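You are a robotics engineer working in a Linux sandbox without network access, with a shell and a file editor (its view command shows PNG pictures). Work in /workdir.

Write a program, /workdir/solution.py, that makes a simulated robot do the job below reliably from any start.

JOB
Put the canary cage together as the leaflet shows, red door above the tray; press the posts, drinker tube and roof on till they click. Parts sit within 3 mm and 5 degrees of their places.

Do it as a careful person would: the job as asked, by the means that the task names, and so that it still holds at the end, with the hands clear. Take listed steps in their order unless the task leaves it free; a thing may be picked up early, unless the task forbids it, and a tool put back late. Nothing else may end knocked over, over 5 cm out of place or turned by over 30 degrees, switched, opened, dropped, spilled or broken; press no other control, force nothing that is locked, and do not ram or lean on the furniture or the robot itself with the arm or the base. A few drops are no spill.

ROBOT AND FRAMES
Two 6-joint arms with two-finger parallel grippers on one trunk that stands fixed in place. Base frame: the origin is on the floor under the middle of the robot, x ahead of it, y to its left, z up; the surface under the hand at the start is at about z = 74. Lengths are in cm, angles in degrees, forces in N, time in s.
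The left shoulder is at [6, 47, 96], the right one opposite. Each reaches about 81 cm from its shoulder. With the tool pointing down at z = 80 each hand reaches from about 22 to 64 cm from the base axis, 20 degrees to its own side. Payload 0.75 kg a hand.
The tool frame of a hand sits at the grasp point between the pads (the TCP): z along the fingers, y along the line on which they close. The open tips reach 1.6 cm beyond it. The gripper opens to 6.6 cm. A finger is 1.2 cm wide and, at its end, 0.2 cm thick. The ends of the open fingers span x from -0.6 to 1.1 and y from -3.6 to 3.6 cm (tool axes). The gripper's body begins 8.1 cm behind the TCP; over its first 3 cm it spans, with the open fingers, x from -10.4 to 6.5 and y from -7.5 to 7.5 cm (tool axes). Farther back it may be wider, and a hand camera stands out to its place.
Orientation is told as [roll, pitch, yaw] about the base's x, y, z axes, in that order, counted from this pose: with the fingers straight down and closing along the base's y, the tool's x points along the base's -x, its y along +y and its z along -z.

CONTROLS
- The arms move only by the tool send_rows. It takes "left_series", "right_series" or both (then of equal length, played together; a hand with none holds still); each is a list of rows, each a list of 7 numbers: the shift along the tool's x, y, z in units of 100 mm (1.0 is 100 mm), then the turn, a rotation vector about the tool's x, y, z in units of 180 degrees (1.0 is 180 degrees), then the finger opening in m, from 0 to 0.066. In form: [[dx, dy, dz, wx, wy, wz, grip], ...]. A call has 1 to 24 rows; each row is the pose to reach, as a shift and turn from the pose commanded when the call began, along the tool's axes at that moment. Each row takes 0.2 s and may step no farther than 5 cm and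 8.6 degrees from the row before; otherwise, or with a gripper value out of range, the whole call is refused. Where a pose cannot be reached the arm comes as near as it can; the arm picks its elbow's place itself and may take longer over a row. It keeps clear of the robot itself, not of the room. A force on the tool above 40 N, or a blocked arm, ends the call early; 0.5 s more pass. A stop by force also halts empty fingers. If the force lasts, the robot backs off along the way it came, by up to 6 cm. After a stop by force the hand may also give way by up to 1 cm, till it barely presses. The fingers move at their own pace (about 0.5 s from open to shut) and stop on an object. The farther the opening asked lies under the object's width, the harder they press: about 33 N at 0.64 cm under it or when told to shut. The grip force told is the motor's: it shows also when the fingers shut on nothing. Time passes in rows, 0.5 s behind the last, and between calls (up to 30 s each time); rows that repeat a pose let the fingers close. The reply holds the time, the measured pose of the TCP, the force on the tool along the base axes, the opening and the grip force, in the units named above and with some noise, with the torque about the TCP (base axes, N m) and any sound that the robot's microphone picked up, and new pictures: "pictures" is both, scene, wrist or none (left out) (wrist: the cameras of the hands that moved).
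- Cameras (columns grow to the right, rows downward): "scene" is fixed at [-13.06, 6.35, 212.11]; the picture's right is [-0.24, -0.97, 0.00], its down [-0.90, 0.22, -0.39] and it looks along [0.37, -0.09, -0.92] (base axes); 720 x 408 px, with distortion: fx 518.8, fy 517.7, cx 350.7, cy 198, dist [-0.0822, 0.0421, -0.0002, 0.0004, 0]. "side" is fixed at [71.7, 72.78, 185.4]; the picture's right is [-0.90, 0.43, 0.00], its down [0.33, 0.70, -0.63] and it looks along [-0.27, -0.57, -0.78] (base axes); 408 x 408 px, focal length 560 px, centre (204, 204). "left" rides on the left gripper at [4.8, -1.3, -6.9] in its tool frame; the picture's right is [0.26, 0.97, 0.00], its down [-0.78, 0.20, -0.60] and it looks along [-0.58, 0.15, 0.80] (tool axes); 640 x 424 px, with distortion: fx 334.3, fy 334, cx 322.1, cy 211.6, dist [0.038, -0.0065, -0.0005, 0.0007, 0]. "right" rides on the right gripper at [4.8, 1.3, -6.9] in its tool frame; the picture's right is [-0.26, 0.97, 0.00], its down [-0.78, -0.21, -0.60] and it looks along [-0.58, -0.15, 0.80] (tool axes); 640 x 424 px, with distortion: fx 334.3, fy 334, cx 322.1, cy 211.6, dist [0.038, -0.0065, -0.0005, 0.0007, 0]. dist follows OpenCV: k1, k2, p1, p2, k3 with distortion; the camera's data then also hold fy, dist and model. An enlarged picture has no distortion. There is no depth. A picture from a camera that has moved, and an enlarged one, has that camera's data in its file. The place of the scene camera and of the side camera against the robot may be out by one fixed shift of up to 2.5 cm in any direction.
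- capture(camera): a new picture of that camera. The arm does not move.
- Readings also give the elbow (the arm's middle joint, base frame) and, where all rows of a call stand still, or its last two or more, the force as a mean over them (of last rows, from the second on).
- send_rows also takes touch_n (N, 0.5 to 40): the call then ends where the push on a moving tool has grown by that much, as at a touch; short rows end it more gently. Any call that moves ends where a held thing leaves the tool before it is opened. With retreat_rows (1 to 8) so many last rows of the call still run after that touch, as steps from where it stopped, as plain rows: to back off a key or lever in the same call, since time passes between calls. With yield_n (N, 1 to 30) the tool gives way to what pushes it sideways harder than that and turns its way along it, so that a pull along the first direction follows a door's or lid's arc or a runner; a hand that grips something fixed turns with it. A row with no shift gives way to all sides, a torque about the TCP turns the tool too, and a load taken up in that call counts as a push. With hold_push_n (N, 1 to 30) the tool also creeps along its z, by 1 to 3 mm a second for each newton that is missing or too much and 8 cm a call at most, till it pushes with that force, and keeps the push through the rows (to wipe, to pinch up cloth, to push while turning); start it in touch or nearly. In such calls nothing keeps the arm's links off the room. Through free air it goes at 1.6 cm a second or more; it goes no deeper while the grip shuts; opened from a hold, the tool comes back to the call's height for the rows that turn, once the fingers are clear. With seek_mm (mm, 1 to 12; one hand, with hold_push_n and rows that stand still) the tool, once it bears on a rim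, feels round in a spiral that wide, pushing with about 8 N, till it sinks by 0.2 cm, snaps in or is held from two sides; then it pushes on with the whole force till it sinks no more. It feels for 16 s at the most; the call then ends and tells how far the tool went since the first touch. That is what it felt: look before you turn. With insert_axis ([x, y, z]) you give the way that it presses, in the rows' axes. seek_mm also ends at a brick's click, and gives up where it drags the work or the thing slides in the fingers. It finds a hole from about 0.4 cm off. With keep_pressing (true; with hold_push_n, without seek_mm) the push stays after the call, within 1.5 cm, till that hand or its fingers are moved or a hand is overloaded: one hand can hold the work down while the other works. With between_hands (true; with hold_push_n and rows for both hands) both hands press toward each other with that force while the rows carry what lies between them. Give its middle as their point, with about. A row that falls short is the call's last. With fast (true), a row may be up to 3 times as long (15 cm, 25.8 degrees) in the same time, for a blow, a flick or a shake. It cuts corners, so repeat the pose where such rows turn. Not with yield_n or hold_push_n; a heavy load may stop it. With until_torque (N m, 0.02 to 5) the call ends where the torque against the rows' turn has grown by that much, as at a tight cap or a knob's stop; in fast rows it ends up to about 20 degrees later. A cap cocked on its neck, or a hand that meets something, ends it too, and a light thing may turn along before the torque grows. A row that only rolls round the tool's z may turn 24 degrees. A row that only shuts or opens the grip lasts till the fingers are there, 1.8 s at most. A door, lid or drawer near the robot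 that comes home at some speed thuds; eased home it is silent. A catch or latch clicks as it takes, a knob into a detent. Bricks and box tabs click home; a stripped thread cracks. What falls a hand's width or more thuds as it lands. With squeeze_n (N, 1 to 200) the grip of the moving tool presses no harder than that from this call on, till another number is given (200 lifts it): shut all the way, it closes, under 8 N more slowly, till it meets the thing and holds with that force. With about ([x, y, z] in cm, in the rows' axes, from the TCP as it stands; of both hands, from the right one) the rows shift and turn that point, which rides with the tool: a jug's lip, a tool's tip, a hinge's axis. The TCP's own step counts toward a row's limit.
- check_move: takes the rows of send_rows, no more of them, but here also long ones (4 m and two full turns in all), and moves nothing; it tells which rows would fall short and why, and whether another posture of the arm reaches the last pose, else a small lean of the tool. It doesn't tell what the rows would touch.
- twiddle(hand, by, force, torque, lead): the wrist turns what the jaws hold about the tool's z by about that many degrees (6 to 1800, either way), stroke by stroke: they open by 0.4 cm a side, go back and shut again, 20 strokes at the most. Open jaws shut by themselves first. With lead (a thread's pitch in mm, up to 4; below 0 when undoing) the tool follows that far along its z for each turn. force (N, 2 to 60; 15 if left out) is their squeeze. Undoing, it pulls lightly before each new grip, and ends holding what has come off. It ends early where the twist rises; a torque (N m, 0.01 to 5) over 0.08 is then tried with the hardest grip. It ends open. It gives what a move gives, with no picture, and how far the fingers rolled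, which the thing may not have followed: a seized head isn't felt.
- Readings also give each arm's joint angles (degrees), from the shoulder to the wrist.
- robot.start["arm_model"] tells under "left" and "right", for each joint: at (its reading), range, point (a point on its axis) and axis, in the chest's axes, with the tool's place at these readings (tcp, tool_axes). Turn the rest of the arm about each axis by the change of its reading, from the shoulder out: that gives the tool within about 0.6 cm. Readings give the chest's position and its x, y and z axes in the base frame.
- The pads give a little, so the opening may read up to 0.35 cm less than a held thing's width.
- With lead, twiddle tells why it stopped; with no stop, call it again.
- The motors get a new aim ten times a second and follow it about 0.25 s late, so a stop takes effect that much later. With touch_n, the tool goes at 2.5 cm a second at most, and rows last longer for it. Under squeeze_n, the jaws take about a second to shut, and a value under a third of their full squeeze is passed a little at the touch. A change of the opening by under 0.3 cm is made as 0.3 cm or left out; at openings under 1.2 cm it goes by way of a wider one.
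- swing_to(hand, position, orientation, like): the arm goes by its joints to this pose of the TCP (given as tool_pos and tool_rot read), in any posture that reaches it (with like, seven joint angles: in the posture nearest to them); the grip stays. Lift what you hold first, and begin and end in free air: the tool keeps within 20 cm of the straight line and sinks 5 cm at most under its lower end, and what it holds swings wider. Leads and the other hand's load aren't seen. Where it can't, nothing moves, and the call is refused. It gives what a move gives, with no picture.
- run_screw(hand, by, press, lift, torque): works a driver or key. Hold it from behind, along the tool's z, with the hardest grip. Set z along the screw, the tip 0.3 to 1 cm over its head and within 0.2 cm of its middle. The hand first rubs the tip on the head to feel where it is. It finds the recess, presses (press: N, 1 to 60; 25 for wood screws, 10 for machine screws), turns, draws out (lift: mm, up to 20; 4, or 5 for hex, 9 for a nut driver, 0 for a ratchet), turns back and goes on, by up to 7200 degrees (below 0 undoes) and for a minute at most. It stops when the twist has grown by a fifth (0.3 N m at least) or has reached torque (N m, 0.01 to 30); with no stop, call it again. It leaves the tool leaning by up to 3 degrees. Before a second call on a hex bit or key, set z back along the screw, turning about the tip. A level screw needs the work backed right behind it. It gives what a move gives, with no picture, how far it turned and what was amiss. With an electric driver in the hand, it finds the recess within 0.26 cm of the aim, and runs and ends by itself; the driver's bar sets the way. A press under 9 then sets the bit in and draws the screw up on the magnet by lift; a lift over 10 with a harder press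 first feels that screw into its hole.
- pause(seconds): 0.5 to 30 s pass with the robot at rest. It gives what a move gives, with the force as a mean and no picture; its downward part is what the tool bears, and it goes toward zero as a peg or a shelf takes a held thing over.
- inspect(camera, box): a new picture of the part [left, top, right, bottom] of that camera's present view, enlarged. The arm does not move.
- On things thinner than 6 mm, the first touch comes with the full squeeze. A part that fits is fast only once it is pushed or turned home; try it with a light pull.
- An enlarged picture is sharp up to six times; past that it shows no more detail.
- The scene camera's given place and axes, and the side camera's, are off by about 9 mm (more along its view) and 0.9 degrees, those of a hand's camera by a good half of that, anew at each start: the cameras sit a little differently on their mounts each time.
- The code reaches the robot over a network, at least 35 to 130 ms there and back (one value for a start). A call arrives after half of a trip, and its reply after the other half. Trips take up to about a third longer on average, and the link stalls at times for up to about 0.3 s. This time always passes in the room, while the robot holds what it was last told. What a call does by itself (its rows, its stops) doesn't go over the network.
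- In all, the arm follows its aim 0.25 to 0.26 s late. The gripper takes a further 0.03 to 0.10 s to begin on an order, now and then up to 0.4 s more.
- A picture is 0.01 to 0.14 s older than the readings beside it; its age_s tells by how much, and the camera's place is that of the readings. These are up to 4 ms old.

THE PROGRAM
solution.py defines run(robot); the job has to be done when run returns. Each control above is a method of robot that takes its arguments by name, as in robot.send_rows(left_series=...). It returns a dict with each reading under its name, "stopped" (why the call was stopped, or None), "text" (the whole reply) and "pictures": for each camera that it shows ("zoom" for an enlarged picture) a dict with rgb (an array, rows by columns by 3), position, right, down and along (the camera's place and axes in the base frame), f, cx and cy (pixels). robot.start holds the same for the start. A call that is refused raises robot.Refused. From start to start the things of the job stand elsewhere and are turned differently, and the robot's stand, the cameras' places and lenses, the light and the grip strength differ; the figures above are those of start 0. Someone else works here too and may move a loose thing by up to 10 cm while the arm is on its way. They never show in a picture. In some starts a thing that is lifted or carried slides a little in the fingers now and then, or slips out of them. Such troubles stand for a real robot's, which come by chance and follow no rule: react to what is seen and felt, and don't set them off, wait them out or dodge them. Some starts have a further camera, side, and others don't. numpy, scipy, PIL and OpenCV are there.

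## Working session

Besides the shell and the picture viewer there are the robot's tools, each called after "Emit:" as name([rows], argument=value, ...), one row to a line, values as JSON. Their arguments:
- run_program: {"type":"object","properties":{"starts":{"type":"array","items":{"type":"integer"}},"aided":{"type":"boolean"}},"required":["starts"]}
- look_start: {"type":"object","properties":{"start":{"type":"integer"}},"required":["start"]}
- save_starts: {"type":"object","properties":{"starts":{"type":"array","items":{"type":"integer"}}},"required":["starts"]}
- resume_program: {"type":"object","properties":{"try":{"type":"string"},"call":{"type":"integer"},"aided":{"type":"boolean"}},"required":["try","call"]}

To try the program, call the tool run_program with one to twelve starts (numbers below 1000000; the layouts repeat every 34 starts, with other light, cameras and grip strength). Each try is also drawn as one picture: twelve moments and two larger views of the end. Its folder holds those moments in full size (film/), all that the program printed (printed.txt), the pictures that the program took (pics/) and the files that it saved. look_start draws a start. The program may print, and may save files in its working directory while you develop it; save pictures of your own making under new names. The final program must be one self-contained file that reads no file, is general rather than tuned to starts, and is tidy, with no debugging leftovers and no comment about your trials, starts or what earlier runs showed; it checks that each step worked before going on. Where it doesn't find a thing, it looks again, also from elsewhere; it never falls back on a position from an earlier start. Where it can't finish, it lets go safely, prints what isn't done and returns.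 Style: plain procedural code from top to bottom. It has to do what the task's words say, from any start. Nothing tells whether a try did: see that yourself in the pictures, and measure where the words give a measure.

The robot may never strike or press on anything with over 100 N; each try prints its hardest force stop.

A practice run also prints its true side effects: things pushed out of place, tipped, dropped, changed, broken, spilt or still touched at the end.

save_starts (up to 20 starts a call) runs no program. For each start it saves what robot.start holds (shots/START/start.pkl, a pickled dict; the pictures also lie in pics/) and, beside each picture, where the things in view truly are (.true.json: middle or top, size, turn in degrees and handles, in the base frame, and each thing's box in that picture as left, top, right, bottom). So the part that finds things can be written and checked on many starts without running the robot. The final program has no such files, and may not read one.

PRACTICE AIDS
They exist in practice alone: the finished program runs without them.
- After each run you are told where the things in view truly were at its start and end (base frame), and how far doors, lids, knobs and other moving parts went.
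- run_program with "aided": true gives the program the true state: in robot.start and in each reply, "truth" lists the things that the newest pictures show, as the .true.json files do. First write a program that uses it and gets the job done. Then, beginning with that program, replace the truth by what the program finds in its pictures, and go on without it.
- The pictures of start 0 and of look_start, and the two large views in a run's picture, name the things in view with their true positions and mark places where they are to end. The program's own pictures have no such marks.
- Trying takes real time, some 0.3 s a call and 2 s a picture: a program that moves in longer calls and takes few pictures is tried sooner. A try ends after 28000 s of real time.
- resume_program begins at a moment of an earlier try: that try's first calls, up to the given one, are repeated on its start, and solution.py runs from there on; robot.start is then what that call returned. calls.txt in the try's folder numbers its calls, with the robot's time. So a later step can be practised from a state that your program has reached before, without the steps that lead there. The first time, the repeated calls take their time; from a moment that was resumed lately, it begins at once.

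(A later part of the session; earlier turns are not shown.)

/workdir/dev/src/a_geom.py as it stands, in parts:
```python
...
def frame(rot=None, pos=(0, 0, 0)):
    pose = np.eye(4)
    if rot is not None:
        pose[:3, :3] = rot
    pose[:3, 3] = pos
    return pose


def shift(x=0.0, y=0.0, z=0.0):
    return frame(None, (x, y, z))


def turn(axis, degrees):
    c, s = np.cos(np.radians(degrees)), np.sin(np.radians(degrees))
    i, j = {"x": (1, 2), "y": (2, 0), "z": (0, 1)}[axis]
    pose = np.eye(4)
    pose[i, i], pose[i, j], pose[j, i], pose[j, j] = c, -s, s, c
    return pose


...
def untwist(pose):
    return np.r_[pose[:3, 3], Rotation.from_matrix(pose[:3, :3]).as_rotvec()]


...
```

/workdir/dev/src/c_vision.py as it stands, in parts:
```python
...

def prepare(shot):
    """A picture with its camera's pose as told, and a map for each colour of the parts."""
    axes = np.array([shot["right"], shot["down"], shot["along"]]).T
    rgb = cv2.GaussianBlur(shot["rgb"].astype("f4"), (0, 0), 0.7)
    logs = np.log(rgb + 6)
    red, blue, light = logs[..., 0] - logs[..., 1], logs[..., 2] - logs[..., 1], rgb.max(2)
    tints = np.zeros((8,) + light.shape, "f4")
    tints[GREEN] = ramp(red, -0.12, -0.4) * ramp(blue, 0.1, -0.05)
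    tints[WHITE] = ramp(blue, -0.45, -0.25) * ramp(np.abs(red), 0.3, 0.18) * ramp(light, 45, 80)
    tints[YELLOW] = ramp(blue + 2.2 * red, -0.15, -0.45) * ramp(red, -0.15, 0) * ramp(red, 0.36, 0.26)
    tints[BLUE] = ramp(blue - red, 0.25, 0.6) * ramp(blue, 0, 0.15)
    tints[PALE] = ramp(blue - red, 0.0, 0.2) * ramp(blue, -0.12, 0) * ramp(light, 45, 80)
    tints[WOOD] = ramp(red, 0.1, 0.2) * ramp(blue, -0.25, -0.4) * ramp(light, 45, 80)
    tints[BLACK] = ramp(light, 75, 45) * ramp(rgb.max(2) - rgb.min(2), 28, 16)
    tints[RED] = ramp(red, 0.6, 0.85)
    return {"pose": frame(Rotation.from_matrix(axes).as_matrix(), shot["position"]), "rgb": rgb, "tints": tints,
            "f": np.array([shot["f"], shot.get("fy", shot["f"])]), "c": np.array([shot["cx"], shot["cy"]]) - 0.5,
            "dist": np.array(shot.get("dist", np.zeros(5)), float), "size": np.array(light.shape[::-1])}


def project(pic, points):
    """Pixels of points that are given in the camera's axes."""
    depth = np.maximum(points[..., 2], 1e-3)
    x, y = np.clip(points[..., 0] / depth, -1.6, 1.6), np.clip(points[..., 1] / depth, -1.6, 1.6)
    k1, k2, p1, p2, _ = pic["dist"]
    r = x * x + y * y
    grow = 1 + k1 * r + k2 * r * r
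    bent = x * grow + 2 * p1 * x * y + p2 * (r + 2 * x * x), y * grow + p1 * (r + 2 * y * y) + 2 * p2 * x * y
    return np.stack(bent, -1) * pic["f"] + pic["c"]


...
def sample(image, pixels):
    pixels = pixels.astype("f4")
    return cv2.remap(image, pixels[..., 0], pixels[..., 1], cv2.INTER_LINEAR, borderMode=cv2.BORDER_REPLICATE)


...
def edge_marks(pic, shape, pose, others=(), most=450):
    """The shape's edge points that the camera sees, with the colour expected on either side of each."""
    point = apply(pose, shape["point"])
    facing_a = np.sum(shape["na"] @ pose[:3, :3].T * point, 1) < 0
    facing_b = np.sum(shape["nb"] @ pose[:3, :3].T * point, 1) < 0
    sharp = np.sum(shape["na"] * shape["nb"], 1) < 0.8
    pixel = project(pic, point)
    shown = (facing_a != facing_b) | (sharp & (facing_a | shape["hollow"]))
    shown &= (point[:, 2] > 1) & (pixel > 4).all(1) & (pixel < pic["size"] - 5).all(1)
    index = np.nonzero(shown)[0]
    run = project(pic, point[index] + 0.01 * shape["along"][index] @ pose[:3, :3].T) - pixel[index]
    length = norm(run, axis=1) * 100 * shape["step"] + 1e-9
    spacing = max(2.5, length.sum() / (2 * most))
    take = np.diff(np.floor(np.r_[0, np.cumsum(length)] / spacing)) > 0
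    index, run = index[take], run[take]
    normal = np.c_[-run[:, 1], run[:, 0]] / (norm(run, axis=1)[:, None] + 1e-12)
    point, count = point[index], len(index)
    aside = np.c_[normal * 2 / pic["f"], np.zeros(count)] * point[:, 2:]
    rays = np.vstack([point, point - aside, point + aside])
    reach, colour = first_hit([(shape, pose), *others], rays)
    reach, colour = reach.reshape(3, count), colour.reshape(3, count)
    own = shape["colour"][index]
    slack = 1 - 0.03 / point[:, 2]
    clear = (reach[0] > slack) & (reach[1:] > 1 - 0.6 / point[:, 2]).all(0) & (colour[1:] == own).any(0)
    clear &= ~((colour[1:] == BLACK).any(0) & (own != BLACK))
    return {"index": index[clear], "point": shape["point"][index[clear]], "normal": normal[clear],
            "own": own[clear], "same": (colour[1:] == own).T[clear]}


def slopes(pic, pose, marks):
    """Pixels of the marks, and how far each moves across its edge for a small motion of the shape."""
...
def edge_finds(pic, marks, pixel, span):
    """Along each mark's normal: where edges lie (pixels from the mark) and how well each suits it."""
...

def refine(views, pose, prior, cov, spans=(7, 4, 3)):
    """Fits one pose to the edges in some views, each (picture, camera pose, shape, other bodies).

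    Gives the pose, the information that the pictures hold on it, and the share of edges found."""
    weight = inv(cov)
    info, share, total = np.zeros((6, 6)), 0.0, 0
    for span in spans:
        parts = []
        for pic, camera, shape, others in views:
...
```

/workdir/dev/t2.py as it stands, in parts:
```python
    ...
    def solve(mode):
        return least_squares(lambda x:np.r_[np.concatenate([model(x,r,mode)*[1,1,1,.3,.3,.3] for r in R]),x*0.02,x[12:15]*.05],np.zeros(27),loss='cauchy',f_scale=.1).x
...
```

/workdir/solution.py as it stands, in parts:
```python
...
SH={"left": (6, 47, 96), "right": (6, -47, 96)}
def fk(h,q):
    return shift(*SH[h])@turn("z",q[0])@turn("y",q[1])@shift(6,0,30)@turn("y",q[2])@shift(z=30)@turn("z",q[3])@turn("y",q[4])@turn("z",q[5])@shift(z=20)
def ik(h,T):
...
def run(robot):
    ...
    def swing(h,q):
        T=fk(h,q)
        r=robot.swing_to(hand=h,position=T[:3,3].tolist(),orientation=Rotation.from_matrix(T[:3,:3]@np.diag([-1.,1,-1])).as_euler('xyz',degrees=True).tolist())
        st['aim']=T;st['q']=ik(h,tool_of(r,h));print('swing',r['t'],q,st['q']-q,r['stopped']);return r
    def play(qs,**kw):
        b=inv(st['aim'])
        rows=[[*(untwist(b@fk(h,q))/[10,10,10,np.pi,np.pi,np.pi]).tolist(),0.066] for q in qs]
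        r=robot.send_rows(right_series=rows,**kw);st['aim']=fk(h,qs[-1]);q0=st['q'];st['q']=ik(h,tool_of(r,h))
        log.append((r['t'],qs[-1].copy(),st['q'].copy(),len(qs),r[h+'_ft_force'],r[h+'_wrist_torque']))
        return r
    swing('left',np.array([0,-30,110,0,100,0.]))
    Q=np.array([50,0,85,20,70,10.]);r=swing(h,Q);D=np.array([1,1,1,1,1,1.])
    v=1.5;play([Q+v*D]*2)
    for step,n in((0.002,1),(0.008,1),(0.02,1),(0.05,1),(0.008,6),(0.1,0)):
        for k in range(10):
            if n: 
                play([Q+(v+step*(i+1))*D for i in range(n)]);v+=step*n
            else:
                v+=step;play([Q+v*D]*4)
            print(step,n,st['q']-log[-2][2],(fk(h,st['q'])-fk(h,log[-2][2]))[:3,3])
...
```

View /workdir/runs/010_start24/film.png

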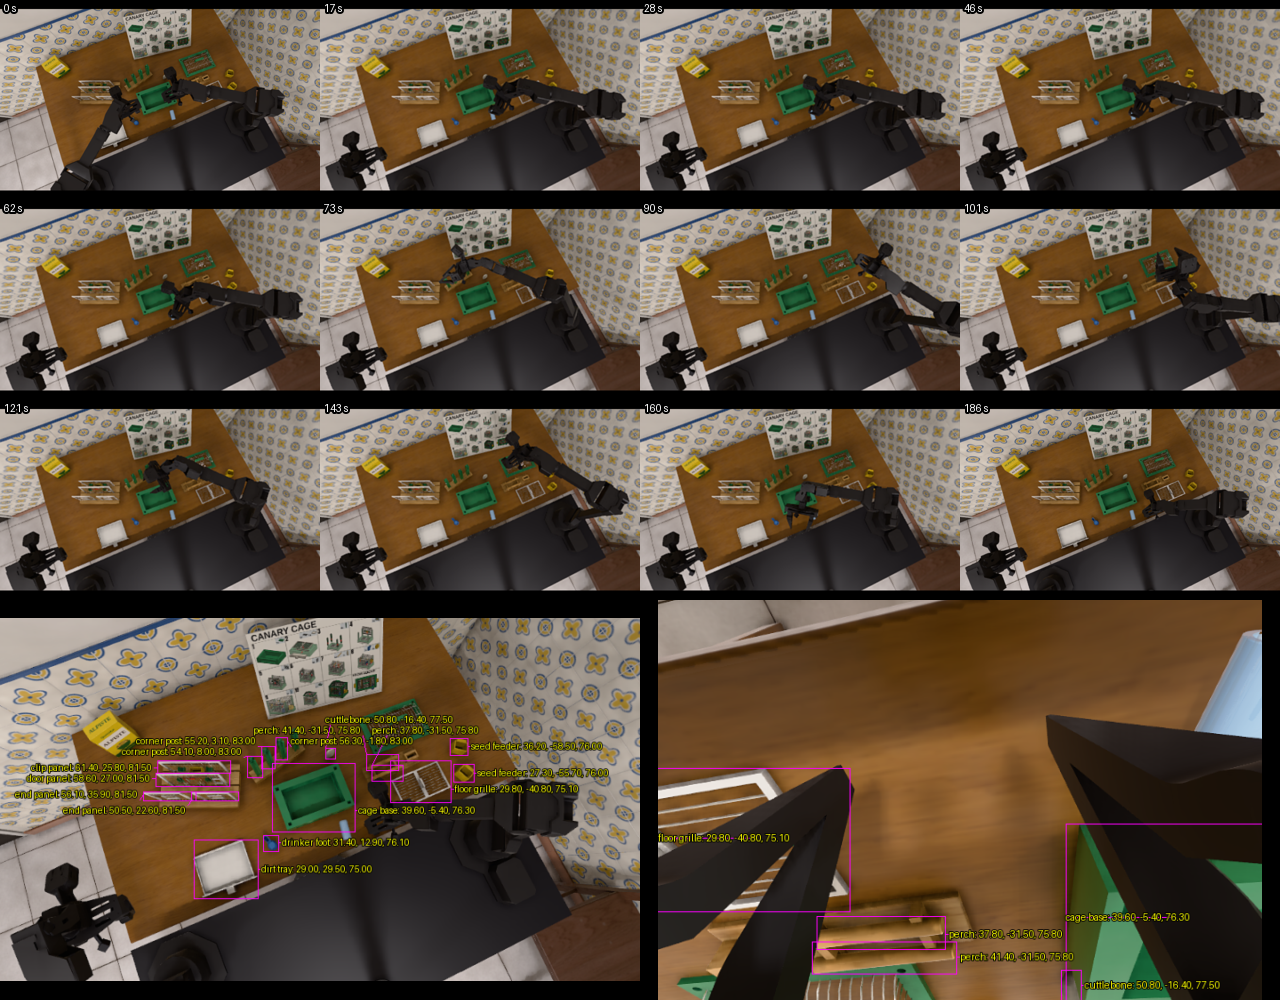

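```bash
cd /workdir; cat > dev/t.py <<'E'
import sys; sys.path.insert(0,'dev'); sys.path.insert(0,'.')
from dv import *
from solution import fk,SH
S=pickle.load(open('runs/010_start24/sag.pkl','rb'))
rows=[]
for (Q,s,a),(Q2,s2,b) in zip(S[::2],S[1::2]):
    up=shift(*SH['right'])@turn("z",Q[0])@turn("y",Q[1]);el=up@shift(6,0,30)@turn('y',Q[2]);wr=el@shift(z=30);T=fk('right',Q)
    hand=T[:3,3]-10*T[:3,2];ax=up[:3,1];arm=lambda p,o,ax:np.cross(p-o[:3,3],[0,0,-1])@ax
    w5=(wr@turn('z',Q[3]))
    rows.append(np.r_[(a+b)/2,(a-b)/2*s,arm(hand,up,ax),arm(el[:3,3],up,ax),arm(hand,el,ax),arm(hand,wr,wr[:3,2]),arm(hand,wr,w5[:3,1])])
R=np.array(rows);np.set_printoptions(precision=2);print(R)
E
python3 dev/t.py
python3 - <<'E'
s=open('/workdir/solution.py').read()
a=s.index("    Q=np.array([50,0,85,20,70,10.]);r=swing")
s=s[:a]+'''    T0=frame(np.diag([-1.,1,-1]),(30,-20,100));swing(h,ik(h,T0))
    def ok(T,g=0.066):
        r=robot.check_move(right_series=[[*(untwist(inv(T0)@t)/[10,10,10,np.pi,np.pi,np.pi]).tolist(),g] for t in (shift(z=12)@T,T)])
        return 'every row' in r['text'],r['text']
    for yaw in(0,90,-90,179):
      for y in(-20,):
        for x in(8,14,16,18,20,22,24,26,28,30):
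            lo,hi=70,92
            for k in range(7):
                z=(lo+hi)/2
                o,t=ok(shift(x,y,z)@turn('z',yaw)@frame(np.diag([-1.,1,-1])))
                if o: hi=z
                else: lo=z;tt=t
            print(yaw,x,y,round(hi,1),tt[50:110] if lo>70 else '')
'''
open('/workdir/solution.py','w').write(s)
E
```

```text
[[ -0.06  -1.24  -1.03   0.05  -0.04   0.26   0.16   1.16  -0.2   -0.22   0.5    0.63  60.81  23.98  36.83  -6.6    3.55]
 [ -0.04  -0.47  -0.68  -0.4   -0.16   0.06   0.52   0.52   0.39   0.43   0.26   0.3   30.7    0.1   30.6    8.98   2.  ]
 [ -0.17  -0.2   -0.99  -0.03  -0.12  -0.28   0.38   0.21   0.57   0.2    0.07   0.26  27.46  -7.28  34.74   4.58   4.21]
 [ -0.14  -0.91  -0.6   -0.35  -0.19  -0.17   0.28   0.51   0.39   0.24   0.06   0.14  38.58   6.11  32.46   8.46   2.58]
 [  0.04  -0.5   -0.65  -0.53  -0.12   0.12   0.21   0.45   0.67   0.09  -0.09   0.52  32.64   0.78  31.85   9.02   1.51]
 [  0.47  -0.18  -0.72  -0.61   0.21   0.56   0.39   0.39   0.22   0.44   0.32   0.07  19.67 -16.54  36.22   5.74   5.77]
 [ -0.02  -0.82  -0.95   0.32   0.11   0.15   0.13   0.77   0.2    0.17   0.31   0.16  43.98  11.19  32.79  -5.08   3.  ]
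 [  0.03  -1.52  -0.33   0.34  -0.3   -0.     0.18   0.63   0.57   0.07  -0.13   0.25  52.13  17.94  34.19  -5.63   3.53]
 [ -0.37  -0.07  -0.79   0.08  -0.23  -0.13   0.64   0.42   0.22  -0.27   0.37   0.51  21.68  -9.23  30.9    2.41   4.36]
 [  0.44  -0.34  -0.55  -0.13  -0.42   0.26   0.2    0.05   0.68   0.28   0.07   0.13  18.78 -15.02  33.8   -3.28   5.51]
 [  0.13  -0.66  -1.07  -0.23   0.05   0.42   0.24   0.64   0.45   0.26   0.21   0.18  41.86   7.19  34.67   0.02   4.73]
 [ -0.07  -1.61   0.14   0.5   -0.15  -0.44   0.21   0.84   0.37   0.08   0.12   0.25  51.99  17.67  34.32  -7.71   3.  ]
 [  0.01  -1.67   0.24   0.38  -0.17  -0.33   0.36   0.97  -0.04   0.07   0.22   0.65  48.3   19.85  28.45  -8.74  -1.72]
 [  0.04  -0.94  -0.79   0.29  -0.04   0.12   0.34   1.05  -0.09  -0.04   0.12   0.5   47.12  11.49  35.63  -7.69   3.05]]
```

Emit:
run_program(starts=[24], aided=true)

```text
start 24: the program ran to its end; ended at 28 s after 282 calls; force stops 0; side effects: none; picture: runs/011_start24/film.png
truly, at the start (base frame, cm): cage base middle [39.6, -5.4, 76.3], turned -93.0 degrees; dirt tray middle [29.0, 29.5, 75.0], turned -92.0 degrees; floor grille middle [29.8, -40.8, 75.1], turned -90.0 degrees; door panel middle [58.6, 27.0, 81.5], turned -113.0 degrees; clip panel middle [61.4, 25.8, 81.5], turned 67.0 degrees; end panel middle [56.1, 35.9, 81.5], turned -113.0 degrees; end panel middle [50.5, 22.6, 81.5], turned -113.0 degrees; perch middle [37.8, -31.5, 75.8], turned 1.0 degrees; perch middle [41.4, -31.5, 75.8], turned 1.0 degrees; cuttlebone middle [50.8, -16.4, 77.5], turned -86.0 degrees; seed feeder middle [36.2, -58.5, 76.0], turned -127.0 degrees; seed feeder middle [27.3, -55.7, 76.0], turned -156.0 degrees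; drinker foot middle [31.4, 12.9, 76.1], turned -70.0 degrees; corner post middle [54.1, 8.0, 83.0], turned -78.0 degrees; corner post middle [55.2, 3.1, 83.0], turned -78.0 degrees; corner post middle [56.3, -1.8, 83.0], turned -78.0 degrees
truly, at the end (base frame, cm): cage base middle [39.6, -5.4, 76.3], turned -93.0 degrees; dirt tray middle [29.0, 29.5, 75.0], turned -92.0 degrees; floor grille middle [29.8, -40.8, 75.1], turned -90.0 degrees; door panel middle [58.6, 27.0, 81.5], turned -113.0 degrees; clip panel middle [61.4, 25.8, 81.5], turned 67.0 degrees; end panel middle [56.1, 35.9, 81.5], turned -113.0 degrees; end panel middle [50.5, 22.6, 81.5], turned -113.0 degrees; perch middle [37.8, -31.5, 75.8], turned 1.0 degrees; perch middle [41.4, -31.5, 75.8], turned 1.0 degrees; cuttlebone middle [50.8, -16.4, 77.5], turned -86.0 degrees; seed feeder middle [36.2, -58.5, 76.0], turned -127.0 degrees; seed feeder middle [27.3, -55.7, 76.0], turned -156.0 degrees; drinker foot middle [31.4, 12.9, 76.1], turned -70.0 degrees; corner post middle [54.1, 8.0, 83.0], turned -78.0 degrees; corner post middle [55.2, 3.1, 83.0], turned -78.0 degrees; corner post middle [56.3, -1.8, 83.0], turned -78.0 degrees
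```

```bash
cd /workdir; cat runs/011_start24/out.txt | cut -c1-130
```

```text
swing 1.8 [  0. -30. 110.   0. 100.   0.] [-0.43  0.54  0.12  0.2  -0.26 -0.69] None
swing 3.0 [48.37  1.34 99.91  0.   78.75 48.37] [ 0.33  1.28  0.06 -0.06 -0.06  0.33] None
0 8 -20 85.1  would meet the robot's body; short by 0.5 cm and 0.0 degree
0 14 -20 85.3  would meet the robot's body; short by 0.4 cm and 0.0 degree
0 16 -20 85.3  would meet the robot's body; short by 0.4 cm and 0.0 degree
0 18 -20 85.3  would meet the robot's body; short by 0.4 cm and 0.0 degree
0 20 -20 79.6  would meet the robot's body; short by 0.4 cm and 0.0 degree
0 22 -20 76.7  would meet the robot's body; short by 0.4 cm and 0.0 degree
0 24 -20 75.7  would meet the robot's body; short by 0.4 cm and 0.0 degree
0 26 -20 70.2 
0 28 -20 70.2 
0 30 -20 70.2 
90 8 -20 85.0  would meet the robot's body; short by 0.4 cm and 0.0 degree
90 14 -20 85.0  would meet the robot's body; short by 0.4 cm and 0.0 degree
90 16 -20 85.0  would meet the robot's body; short by 0.4 cm and 0.0 degree
90 18 -20 85.0  would meet the robot's body; short by 0.4 cm and 0.0 degree
90 20 -20 85.0  would meet the robot's body; short by 0.4 cm and 0.0 degree
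90 22 -20 83.2  would meet the robot's body; short by 0.4 cm and 0.0 degree
90 24 -20 76.0  would meet the robot's body; short by 0.4 cm and 0.0 degree
90 26 -20 70.2 
90 28 -20 70.2 
90 30 -20 70.2 
-90 8 -20 85.0  would meet the robot's body; short by 0.4 cm and 0.0 degree
-90 14 -20 85.0  would meet the robot's body; short by 0.4 cm and 0.0 degree
-90 16 -20 85.0  would meet the robot's body; short by 0.4 cm and 0.0 degree
-90 18 -20 85.0  would meet the robot's body; short by 0.4 cm and 0.0 degree
-90 20 -20 85.0  would meet the robot's body; short by 0.4 cm and 0.0 degree
-90 22 -20 83.2  would meet the robot's body; short by 0.4 cm and 0.0 degree
-90 24 -20 76.0  would meet the robot's body; short by 0.4 cm and 0.0 degree
-90 26 -20 70.2 
-90 28 -20 70.2 
-90 30 -20 70.2 
179 8 -20 85.0  would meet the robot's body; short by 0.4 cm and 0.0 degree
179 14 -20 85.0  would meet the robot's body; short by 0.5 cm and 0.0 degree
179 16 -20 85.0  would meet the robot's body; short by 0.5 cm and 0.0 degree
179 18 -20 84.8  would meet the robot's body; short by 0.4 cm and 0.0 degree
179 20 -20 79.3  would meet the robot's body; short by 0.4 cm and 0.0 degree
179 22 -20 74.0  would meet the robot's body; short by 0.4 cm and 0.0 degree
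179 24 -20 74.0  would meet the robot's body; short by 0.4 cm and 0.0 degree
179 26 -20 74.0  would meet the robot's body; short by 0.4 cm and 0.0 degree
179 28 -20 73.6  would meet the robot's body; short by 0.4 cm and 0.0 degree
179 30 -20 70.2 
```

```bash
cd /workdir/dev/src; cat > a_geom.py <<'E'
import itertools
from functools import lru_cache
from types import SimpleNamespace

import cv2
import numpy as np
from numpy.linalg import inv, norm
from scipy.spatial import ConvexHull, cKDTree
from scipy.spatial.transform import Rotation

TABLE = 74.0
HANDS = ("left", "right")
OTHER = {"left": "right", "right": "left"}

state = SimpleNamespace()
arms = {}
things = {}


class Trouble(Exception):
    """A step could not be done this way."""


# ---------------------------------------------------------------- poses (cm, degrees)

def frame(rot=None, pos=(0, 0, 0)):
    pose = np.eye(4)
    if rot is not None:
        pose[:3, :3] = rot
    pose[:3, 3] = pos
    return pose


def shift(x=0.0, y=0.0, z=0.0):
    return frame(None, (x, y, z))


def turn(axis, degrees):
    c, s = np.cos(np.radians(degrees)), np.sin(np.radians(degrees))
    i, j = {"x": (1, 2), "y": (2, 0), "z": (0, 1)}[axis]
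    pose = np.eye(4)
    pose[i, i], pose[i, j], pose[j, i], pose[j, j] = c, -s, s, c
    return pose


def twist(vector):
    """Pose from a shift (cm) and a rotation vector (radians)."""
    return frame(cv2.Rodrigues(np.array(vector[3:], float))[0], vector[:3])


def untwist(pose):
    return np.r_[pose[:3, 3], Rotation.from_matrix(pose[:3, :3]).as_rotvec()]


def apply(pose, points):
    return np.asarray(points, float) @ pose[:3, :3].T + pose[:3, 3]


def skew(v):
    return np.array([[0, -v[2], v[1]], [v[2], 0, -v[0]], [-v[1], v[0], 0.0]])


def adjoint(pose):
    """Maps a small motion in the axes of pose to the same motion in its parent's axes."""
    matrix = np.zeros((6, 6))
    matrix[:3, :3] = matrix[3:, 3:] = pose[:3, :3]
    matrix[:3, 3:] = skew(pose[:3, 3]) @ pose[:3, :3]
    return matrix


def gap(a, b):
    """Distance (cm) and angle (degrees) between two poses."""
    cosine = (np.sum(a[:3, :3] * b[:3, :3]) - 1) / 2
    return norm(a[:3, 3] - b[:3, 3]), np.degrees(np.arccos(np.clip(cosine, -1, 1)))


def blend(a, b, part):
    return a @ twist(untwist(inv(a) @ b) * part)


def spread(cm, degrees, axes=np.eye(4)):
    """Covariance of a pose in its own axes, from standard errors along and about the given axes."""
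    carry = adjoint(axes)
    return carry @ np.diag(np.r_[np.ones(3) * cm, np.radians(np.ones(3) * degrees)] ** 2) @ carry.T


def yaw_of(pose):
    return np.degrees(np.arctan2(pose[1, 0], pose[0, 0]))


def wrap(degrees, period=360):
    return (degrees + period / 2) % period - period / 2


DOWN = turn("y", 180)


# ---------------------------------------------------------------- shapes made of convex solids

GREEN, WHITE, YELLOW, BLUE, PALE, WOOD, BLACK, RED = range(8)


def solid(points, colour):
    points = np.array(points, float)
    planes = ConvexHull(points).equations
    alike = np.abs(planes[:, None] - planes).max(2) < 1e-6
    return {"points": points, "planes": planes[~np.tril(alike, -1).any(1)], "colour": colour}


def box(xs, ys, zs, colour):
    return solid(list(itertools.product(xs, ys, zs)), colour)


def taper(levels, colour):
    """Solid through rectangles, each (z, xs, ys)."""
    return solid([(x, y, z) for z, xs, ys in levels for x in xs for y in ys], colour)


def rod(rings, colour, pose=np.eye(4), sides=16, aspect=1.0):
    """Round solid about the z axis of pose, through rings of (z, radius)."""
    angles = np.arange(sides) * 2 * np.pi / sides
    points = [(r * np.cos(a), aspect * r * np.sin(a), z) for z, r in rings for a in angles]
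    return solid(apply(pose, points), colour)


def moved(solids, pose):
    return [solid(apply(pose, s["points"]), s["colour"]) for s in solids]


def join(solids):
    return {"solids": solids, "planes": np.vstack([s["planes"] for s in solids]),
            "first": np.cumsum([0] + [len(s["planes"]) for s in solids[:-1]]),
            "colours": np.array([s["colour"] for s in solids]), "corners": np.vstack([s["points"] for s in solids])}


def outside(shape, points):
    """How far each point lies outside each solid of the shape (a little less than that off a corner)."""
    return np.maximum.reduceat(shape["planes"][:, :3] @ points.T + shape["planes"][:, 3:], shape["first"])


def edge_points(solids, step):
    """Points along the solids' edges, each with the edge's direction, its two faces' normals and its colour."""
    rows = []
    for s in solids:
        on = np.abs(s["points"] @ s["planes"][:, :3].T + s["planes"][:, 3]) < 1e-6
        a, b = np.nonzero(np.triu(on.T.astype(int) @ on.astype(int), 1) >= 2)
        na, nb = s["planes"][a, :3], s["planes"][b, :3]
        along = np.cross(na, nb)
        along /= norm(along, axis=1)[:, None]
        for k, ends in enumerate(s["points"][both] for both in (on[:, a] & on[:, b]).T):
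            p, q = ends[np.argmin(ends @ along[k])], ends[np.argmax(ends @ along[k])]
            count = int(np.ceil(norm(q - p) / step))
            rest = np.r_[along[k], na[k], nb[k], s["colour"], norm(q - p) / count]
            rows.append(np.c_[p + np.outer(np.arange(0.5, count) / count, q - p), np.tile(rest, (count, 1))])
    return np.vstack(rows)


def surface_points(solids, step=1.0):
    """Corners, and points spread over the edges and faces of solids."""
    points = [s["points"] for s in solids] + [edge_points(solids, step)[:, :3]]
    for s in solids:
        spans = [np.arange(low + step / 2, high, step) for low, high in zip(s["points"].min(0), s["points"].max(0))]
        grid = np.stack(np.meshgrid(*spans), -1).reshape(-1, 3)
        height = grid @ s["planes"][:, :3].T + s["planes"][:, 3]
        on_face = grid - height.max(1)[:, None] * s["planes"][height.argmax(1), :3]
        points.append(on_face[(height.max(1) < 0) & (height.max(1) > -step)])
    points = np.vstack(points)
    return points[np.unique(np.round(points / step * 3), axis=0, return_index=True)[1]]


def make_shape(solids, step=0.25, unseen=()):
    """Joins solids, and lays points along those of their edges that can show in a picture.

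    Unseen solids stand for wires and the like: they are in the way of a hand, but not of a look."""
    shape, rows = join(solids), edge_points(solids, step)
    point, along, na, nb = rows[:, 0:3], rows[:, 3:6], rows[:, 6:9], rows[:, 9:12]
    probes = (np.cross(along, na) - 0.1 * na, np.cross(nb, along) - 0.1 * nb, na + nb)
    alike = shape["colours"][:, None] == rows[:, 12]
    buried = np.sum([((outside(shape, point + 0.01 * probe) < 0) & alike).any(0) for probe in probes], axis=0)
    keep = buried % 2 == 0
    shape.update(point=point[keep], along=along[keep], na=na[keep], nb=nb[keep], colour=rows[keep, 12].astype(int),
                 length=rows[keep, 13], hollow=buried[keep] == 2, cloud=surface_points([*solids, *unseen]))
    return shape


def middle_of(shape):
    return (shape["corners"].min(0) + shape["corners"].max(0)) / 2


def cast(shape, origin, rays):
    """Where (as a multiple of each ray) the rays first meet the shape, and the colour there."""
    height = (shape["planes"][:, :3] @ origin + shape["planes"][:, 3]).astype("f4")
    slope = shape["planes"][:, :3].astype("f4") @ rays.T.astype("f4")
    slope[slope == 0] = 1e-12
    reach = -height[:, None] / slope
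    enter = np.maximum.reduceat(np.where(slope < 0, reach, np.float32(0)), shape["first"])
    leave = np.minimum.reduceat(np.where(slope > 0, reach, np.float32(1e6)), shape["first"])
    enter[(enter >= leave) | (enter == 0)] = np.inf
    nearest = enter.argmin(0)
    reach = enter[nearest, np.arange(len(rays))]
    return reach, np.where(np.isfinite(reach), shape["colours"][nearest], -1)
E
cat > d_arm.py <<'E'


# ---------------------------------------------------------------- the arms

SHOULDER = {"left": np.array([6, 47, 96.0]), "right": np.array([6, -47, 96.0])}
LOWEST = np.array([-170, -98, 8, -168, 12, -168])
HIGHEST = np.array([170, 66, 172, 168, 120, 168])
LIMB = join([box((-3, 3), (-3, 3), (0, 33), BLACK)])
BODY = [box((-2.4, 3.0), (-7.5, 7.5), (-11.1, -7.6), BLACK), box((3.0, 6.6), (-2.5, 2.5), (-10, -6.6), BLACK),
        box((-11.7, -2.4), (-3, 3), (-17, -9.3), BLACK), box((-3, 3), (-3, 3), (-23, -11.1), BLACK)]


def finger_tips(width):
    return [taper([(1.6, (-0.49, 0.77), (s * width / 2, s * (width / 2 + 0.25))),
                   (-2.5, (-1.31, 1.84), (s * width / 2, s * (width / 2 + 1.45)))], BLACK) for s in (-1, 1)]


@lru_cache(maxsize=None)
def hand_shape(width):
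    roots = [taper([(-2.5, (-1.31, 1.84), (s * width / 2, s * (width / 2 + 1.45))),
                    (-7.6, (-2.6, 3.1), (s * width / 2, s * (width / 2 + 2.5)))], BLACK) for s in (-1, 1)]
    shape = join(finger_tips(width) + roots + BODY)
    shape["cloud"] = surface_points(shape["solids"], 2.0)
    return shape


def link_poses(hand, q):
    """Poses of the six links; each joint turns about the z or y axis of its link."""
    waist = shift(*SHOULDER[hand]) @ turn("z", q[0])
    upper = waist @ turn("y", q[1])
    elbow = upper @ shift(6, 0, 30) @ turn("y", q[2])
    fore = elbow @ shift(z=30) @ turn("z", q[3])
    wrist = fore @ turn("y", q[4])
    return np.array([waist, upper, elbow, fore, wrist, wrist @ turn("z", q[5]) @ shift(z=20)])


def tool_at(hand, q):
    return link_poses(hand, q)[5]


def joint_twists(links):
    """The motion (a twist at the base frame's origin) that each joint gives per degree."""
    axes = links[np.arange(6), :3, [2, 1, 1, 2, 1, 2]]
    return np.vstack([np.cross(links[:, :3, 3], axes).T, axes.T]) * np.radians(1)


def solve_joints(hand, pose):
    """Joint angles for a pose of the tool, with the elbow up and the wrist bent down; None out of reach."""
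    wrist = pose[:3, 3] - 20 * pose[:3, 2] - SHOULDER[hand]
    upper, reach, kink = np.hypot(30, 6), norm(wrist), np.arctan2(6, 30)
    if not 5 < reach < upper + 30:
        return None
    lean = np.arctan2(np.hypot(*wrist[:2]), wrist[2]) - np.arccos((upper ** 2 + reach ** 2 - 900) / (2 * upper * reach))
    bend = np.arccos((reach ** 2 - upper ** 2 - 900) / (60 * upper))
    first = np.degrees([np.arctan2(wrist[1], wrist[0]), lean - kink, bend + kink])
    rest = (turn("z", first[0]) @ turn("y", first[1] + first[2]))[:3, :3].T @ pose[:3, :3]
    last = np.arctan2(rest[1, 2], rest[0, 2]), np.arccos(np.clip(rest[2, 2], -1, 1)), np.arctan2(rest[2, 1], -rest[2, 0])
    return np.r_[first, np.degrees(last)]


def joints_for(hand, pose):
    """True joint angles for a true pose of the tool, if the arm can work there."""
    q = solve_joints(hand, pose)
    if q is None:
        return None
    read = q - arms[hand]["offset"]
    return q if (read > LOWEST).all() and (read < HIGHEST).all() and read[2] > 26 else None


def joints_now(hand):
    arm = arms[hand]
    return arm["read"] + arm["offset"] + arm["flex"]


def arm_bodies(hand, q=None, width=None):
    """The arm's shapes with their poses: hand, forearm, upper arm."""
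    links = link_poses(hand, joints_now(hand) if q is None else q)
    width = round(arms[hand]["width"] if width is None else width, 1)
    return [(hand_shape(max(width, 0.0)), links[5]), (LIMB, links[2]), (LIMB, links[1] @ turn("y", 11))]
E
cat > e_belief.py <<'E'


# ---------------------------------------------------------------- what is known, and how well
# One Kalman filter holds the arms' joint errors, the cameras' mounts and every thing's pose. A pose is kept against
# the thing's parent: the room (None), the hand that holds it, or the part that it sits on.

FLEX = np.array([0.07, 0.07, 0.08, 0.15, 0.15, 0.2])


def new_slot(cov):
    size = len(state.cov)
    state.cov = np.pad(state.cov, (0, 6))
    state.cov[size:, size:] = cov
    return slice(size, size + 6)


def add_thing(name, shape, parent, pose, cov):
    things[name] = {"shape": shape, "slot": things[name]["slot"] if name in things else new_slot(cov)}
    put_thing(name, parent, pose, cov)


def put_thing(name, parent, pose, cov):
    """Starts anew with a thing, at this pose against its parent."""
    things[name].update(parent=parent, pose=pose)
    slot = things[name]["slot"]
    state.cov[slot], state.cov[:, slot] = 0, 0
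    state.cov[slot, slot] = cov


def loosen(name, cm, degrees, axes=np.eye(4)):
    slot = things[name]["slot"]
    state.cov[slot, slot] += spread(cm, degrees, axes)


def pose_of(name):
    if name is None:
        return np.eye(4)
    if name in HANDS:
        return tool_at(name, joints_now(name))
    return pose_of(things[name]["parent"]) @ things[name]["pose"]


def slope_of(name):
    """How a hand or thing moves (as a twist at the base frame's origin) with the filter's unknowns."""
    if name is None:
        return np.zeros((6, len(state.cov)))
    if name in HANDS:
        slope = slope_of(None)
        twists = joint_twists(link_poses(name, joints_now(name)))
        slope[:, arms[name]["offset slot"]] = slope[:, arms[name]["flex slot"]] = twists
        return slope
    slope = slope_of(things[name]["parent"])
    slope[:, things[name]["slot"]] = adjoint(pose_of(name))
    return slope


def gain_of(slope, info, cov):
    """The filter's gain for a sight of slope @ unknowns that holds this information."""
    across = cov @ slope.T
    return across @ np.linalg.solve(np.eye(6) + info @ slope @ across, info)


def learn(slope, change, info):
    """Takes in that slope @ unknowns is best changed by change, after a sight with this information."""
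    across = state.cov @ slope.T
    step = across @ np.linalg.solve(slope @ across + 1e-10 * np.eye(6), change)
    state.cov -= gain_of(slope, info, state.cov) @ across.T
    state.cov = (state.cov + state.cov.T) / 2
    for arm in arms.values():
        arm["offset"] += step[arm["offset slot"]]
        arm["flex"] += step[arm["flex slot"]]
    for thing in things.values():
        thing["pose"] = thing["pose"] @ twist(step[thing["slot"]])


def read_tool(reply, hand):
    rot = Rotation.from_euler("xyz", reply[hand + "_tool_rot"], degrees=True).as_matrix()
    return frame(rot, reply[hand + "_tool_pos"]) @ DOWN


def note(reply):
    """Takes in a reply's readings. The passing part of a joint's error is forgotten as the arm moves."""
    for hand, arm in arms.items():
        if hand + "_tool_pos" not in reply:
            continue
        told = np.delete(reply[hand + "_joint angles"], 2) * np.where([1, 0, 0, 1, 0, 1], -1 if hand == "left" else 1, 1)
        read = solve_joints(hand, read_tool(reply, hand))
        if read is None or np.abs(read - told).max() > 3:
            read = told
        keep = np.exp(-0.02 - np.abs(read - arm.get("read", read)).max() / 20)
        slot = arm["flex slot"]
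        state.cov[slot] *= keep
        state.cov[:, slot] *= keep
        state.cov[slot, slot] += np.diag(FLEX ** 2) * (1 - keep ** 2)
        arm.update(read=read, flex=arm["flex"] * keep, width=reply[hand + "_gripper_width"],
                   force=np.array(reply[hand + "_ft_force"], float))
    state.heard += reply.get("text", "")
    return reply


def begin(robot):
    arms.clear()
    things.clear()
    state.robot, state.cov, state.heard, state.lens = robot, np.zeros((0, 0)), "", {}
    state.random = np.random.default_rng(1)
    for hand in HANDS:
        arms[hand] = {"offset": np.zeros(6), "flex": np.zeros(6), "trim": np.zeros(6), "stick": np.zeros(6),
                      "offset slot": new_slot(np.diag([1.5, 0.8, 0.8, 2.5, 2.5, 2.5]) ** 2),
                      "flex slot": new_slot(np.diag(FLEX ** 2)), "aim": None, "grip": 6.6, "holds": None}
    note(robot.start)
    for camera in ("scene", *HANDS):
        shot = robot.start["pictures"][camera]
        state.lens[camera] = lens_of(shot)
        if camera == "scene":
            add_thing("scene camera", None, None, told_pose(shot), spread(1.2, 1.0))
        else:
            add_thing(camera + " camera", None, camera, inv(pose_of(camera)) @ told_pose(shot), spread(0.7, 0.6))
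E
python3 - <<'E'
s=open('c_vision.py').read()
a=s.index('def prepare');b=s.index('    rgb = cv2.GaussianBlur')
s=s[:a]+'''def told_pose(shot):
    axes = np.array([shot["right"], shot["down"], shot["along"]]).T
    return frame(Rotation.from_matrix(axes).as_matrix(), shot["position"])


def lens_of(shot):
    return {"f": np.array([shot["f"], shot.get("fy", shot["f"])]), "c": np.array([shot["cx"], shot["cy"]]) - 0.5,
            "dist": np.array(shot.get("dist", np.zeros(5)), float), "size": np.array(shot["rgb"].shape[1::-1])}


def prepare(shot):
    """A picture with its lens, and a map for each colour of the parts."""
'''+s[b:]
a=s.index('    return {"pose": frame(Rot');b=s.index('\n\ndef project')
s=s[:a]+'    return {"rgb": rgb, "tints": tints, **lens_of(shot)}\n'+s[b:]
s=s.replace('shape["step"] + 1e-9','shape["length"][index] + 1e-9')
a=s.index('def refine')
s=s[:a]+'''def mark_weights(pic, pose, marks):
    """One over the variance of each mark's place in the picture. Neighbours err alike, so only so many count."""
    scale = pic["f"][0] / apply(pose, marks["point"])[:, 2]
    return min(0.25, 24 / len(scale)) / (0.5 ** 2 + (0.025 * scale) ** 2)


def refine(pic, shape, pose, prior, cov, others, spans=(7, 4, 3)):
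    """Fits a shape's pose, in the camera's axes, to the edges in a picture.

    Gives the pose, the information that the picture holds on it, and the share of its edges that were found."""
    weight = inv(cov)
    info, share = np.zeros((6, 6)), 0.0
    for span in spans:
        marks = edge_marks(pic, shape, pose, others)
        if len(marks["own"]) < 12:
            return pose, np.zeros((6, 6)), 0.0
        pixel, slope = slopes(pic, pose, marks)
        where, suit = edge_finds(pic, marks, pixel, span)
        trust = mark_weights(pic, pose, marks)
        near = np.sqrt(1 + (0.03 * pic["f"][0] / apply(pose, marks["point"])[:, 2:]) ** 2)
        off, move = untwist(inv(prior) @ pose), np.zeros(6)
        for width in np.geomspace(span / 2, max(0.7, span / 5), 8):
            miss = where - (slope @ move)[:, None]
            vote = suit * np.exp(-0.5 * (miss / np.maximum(width, 0.7 * near)) ** 2)
            vote /= vote.sum(1, keepdims=True) + 0.15
            info = (slope.T * trust * vote.sum(1)) @ slope
            move += np.linalg.solve(info + weight, slope.T @ (trust * (vote * miss).sum(1)) - weight @ (off + move))
        pose = pose @ twist(move)
        share = (suit * np.exp(-0.5 * (miss / near) ** 2)).max(1).mean()
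    return pose, info, share


def blurred_tint(pic, colour, level):
    """A colour's map, blurred over 2 ** (level / 2) pixels."""
    maps = pic.setdefault("blurred", {})
    if (colour, level) not in maps:
        maps[colour, level] = cv2.GaussianBlur(pic["tints"][colour], (0, 0), 2 ** (level / 2))
    return maps[colour, level]


def scatter_search(pic, shape, pose, cov, others, count=2):
    """Draws poses from a covariance and narrows them down to those whose outline lies on its colour's rim.

    Gives a few such poses, each with a score."""
    marks = edge_marks(pic, shape, pose, others, most=140)
    rim = marks["same"][:, 0] != marks["same"][:, 1]
    if rim.sum() < 8:
        return []
    root = np.linalg.cholesky(cov)
    point, own = marks["point"][rim], marks["own"][rim]
    inward = (marks["normal"][rim] * np.where(marks["same"][rim, :1], -1, 1))[:, None]
    pixel = project(pic, apply(pose, point))
    flow = np.stack([project(pic, apply(pose @ twist(0.01 * step), point)) - pixel for step in root.T], 1) * 100
    reach = np.sqrt(np.mean(np.sum(flow ** 2, (1, 2))))
    draws, size = np.vstack([np.zeros(6), 1.4 * state.random.normal(size=(700, 6))]), 1.0
    while True:
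        level = int(np.clip(2 * np.log2(0.22 * size * reach + 1e-9), 0, 7))
        spots, depth, score = pixel[:, None] + draws @ flow, 1.2 * 2 ** (level / 2) * inward, 0
        for colour in np.unique(own):
            tint, mine = blurred_tint(pic, colour, level), own == colour
            score += (sample(tint, (spots + depth)[mine]) - sample(tint, (spots - depth)[mine])).sum(0) / len(own)
        order = np.argsort(-score * np.exp(-0.008 * np.sum(draws ** 2, 1)))
        best = []
        for k in order[:150]:
            if all(norm((draws[k] - draws[j]) @ flow, axis=1).mean() > max(2.5, 0.15 * size * reach) for j in best):
                best.append(k)
            if len(best) == 8:
                break
        if size * reach < 3:
            return [(score[k], pose @ twist(root @ draws[k])) for k in best[:count]]
        size *= 0.55
        draws = np.vstack([draws[best], np.repeat(draws[best], 45, 0) + size * state.random.normal(size=(45 * len(best), 6))])
'''
open('c_vision.py','w').write(s)
E
```

```text
(no output)
```

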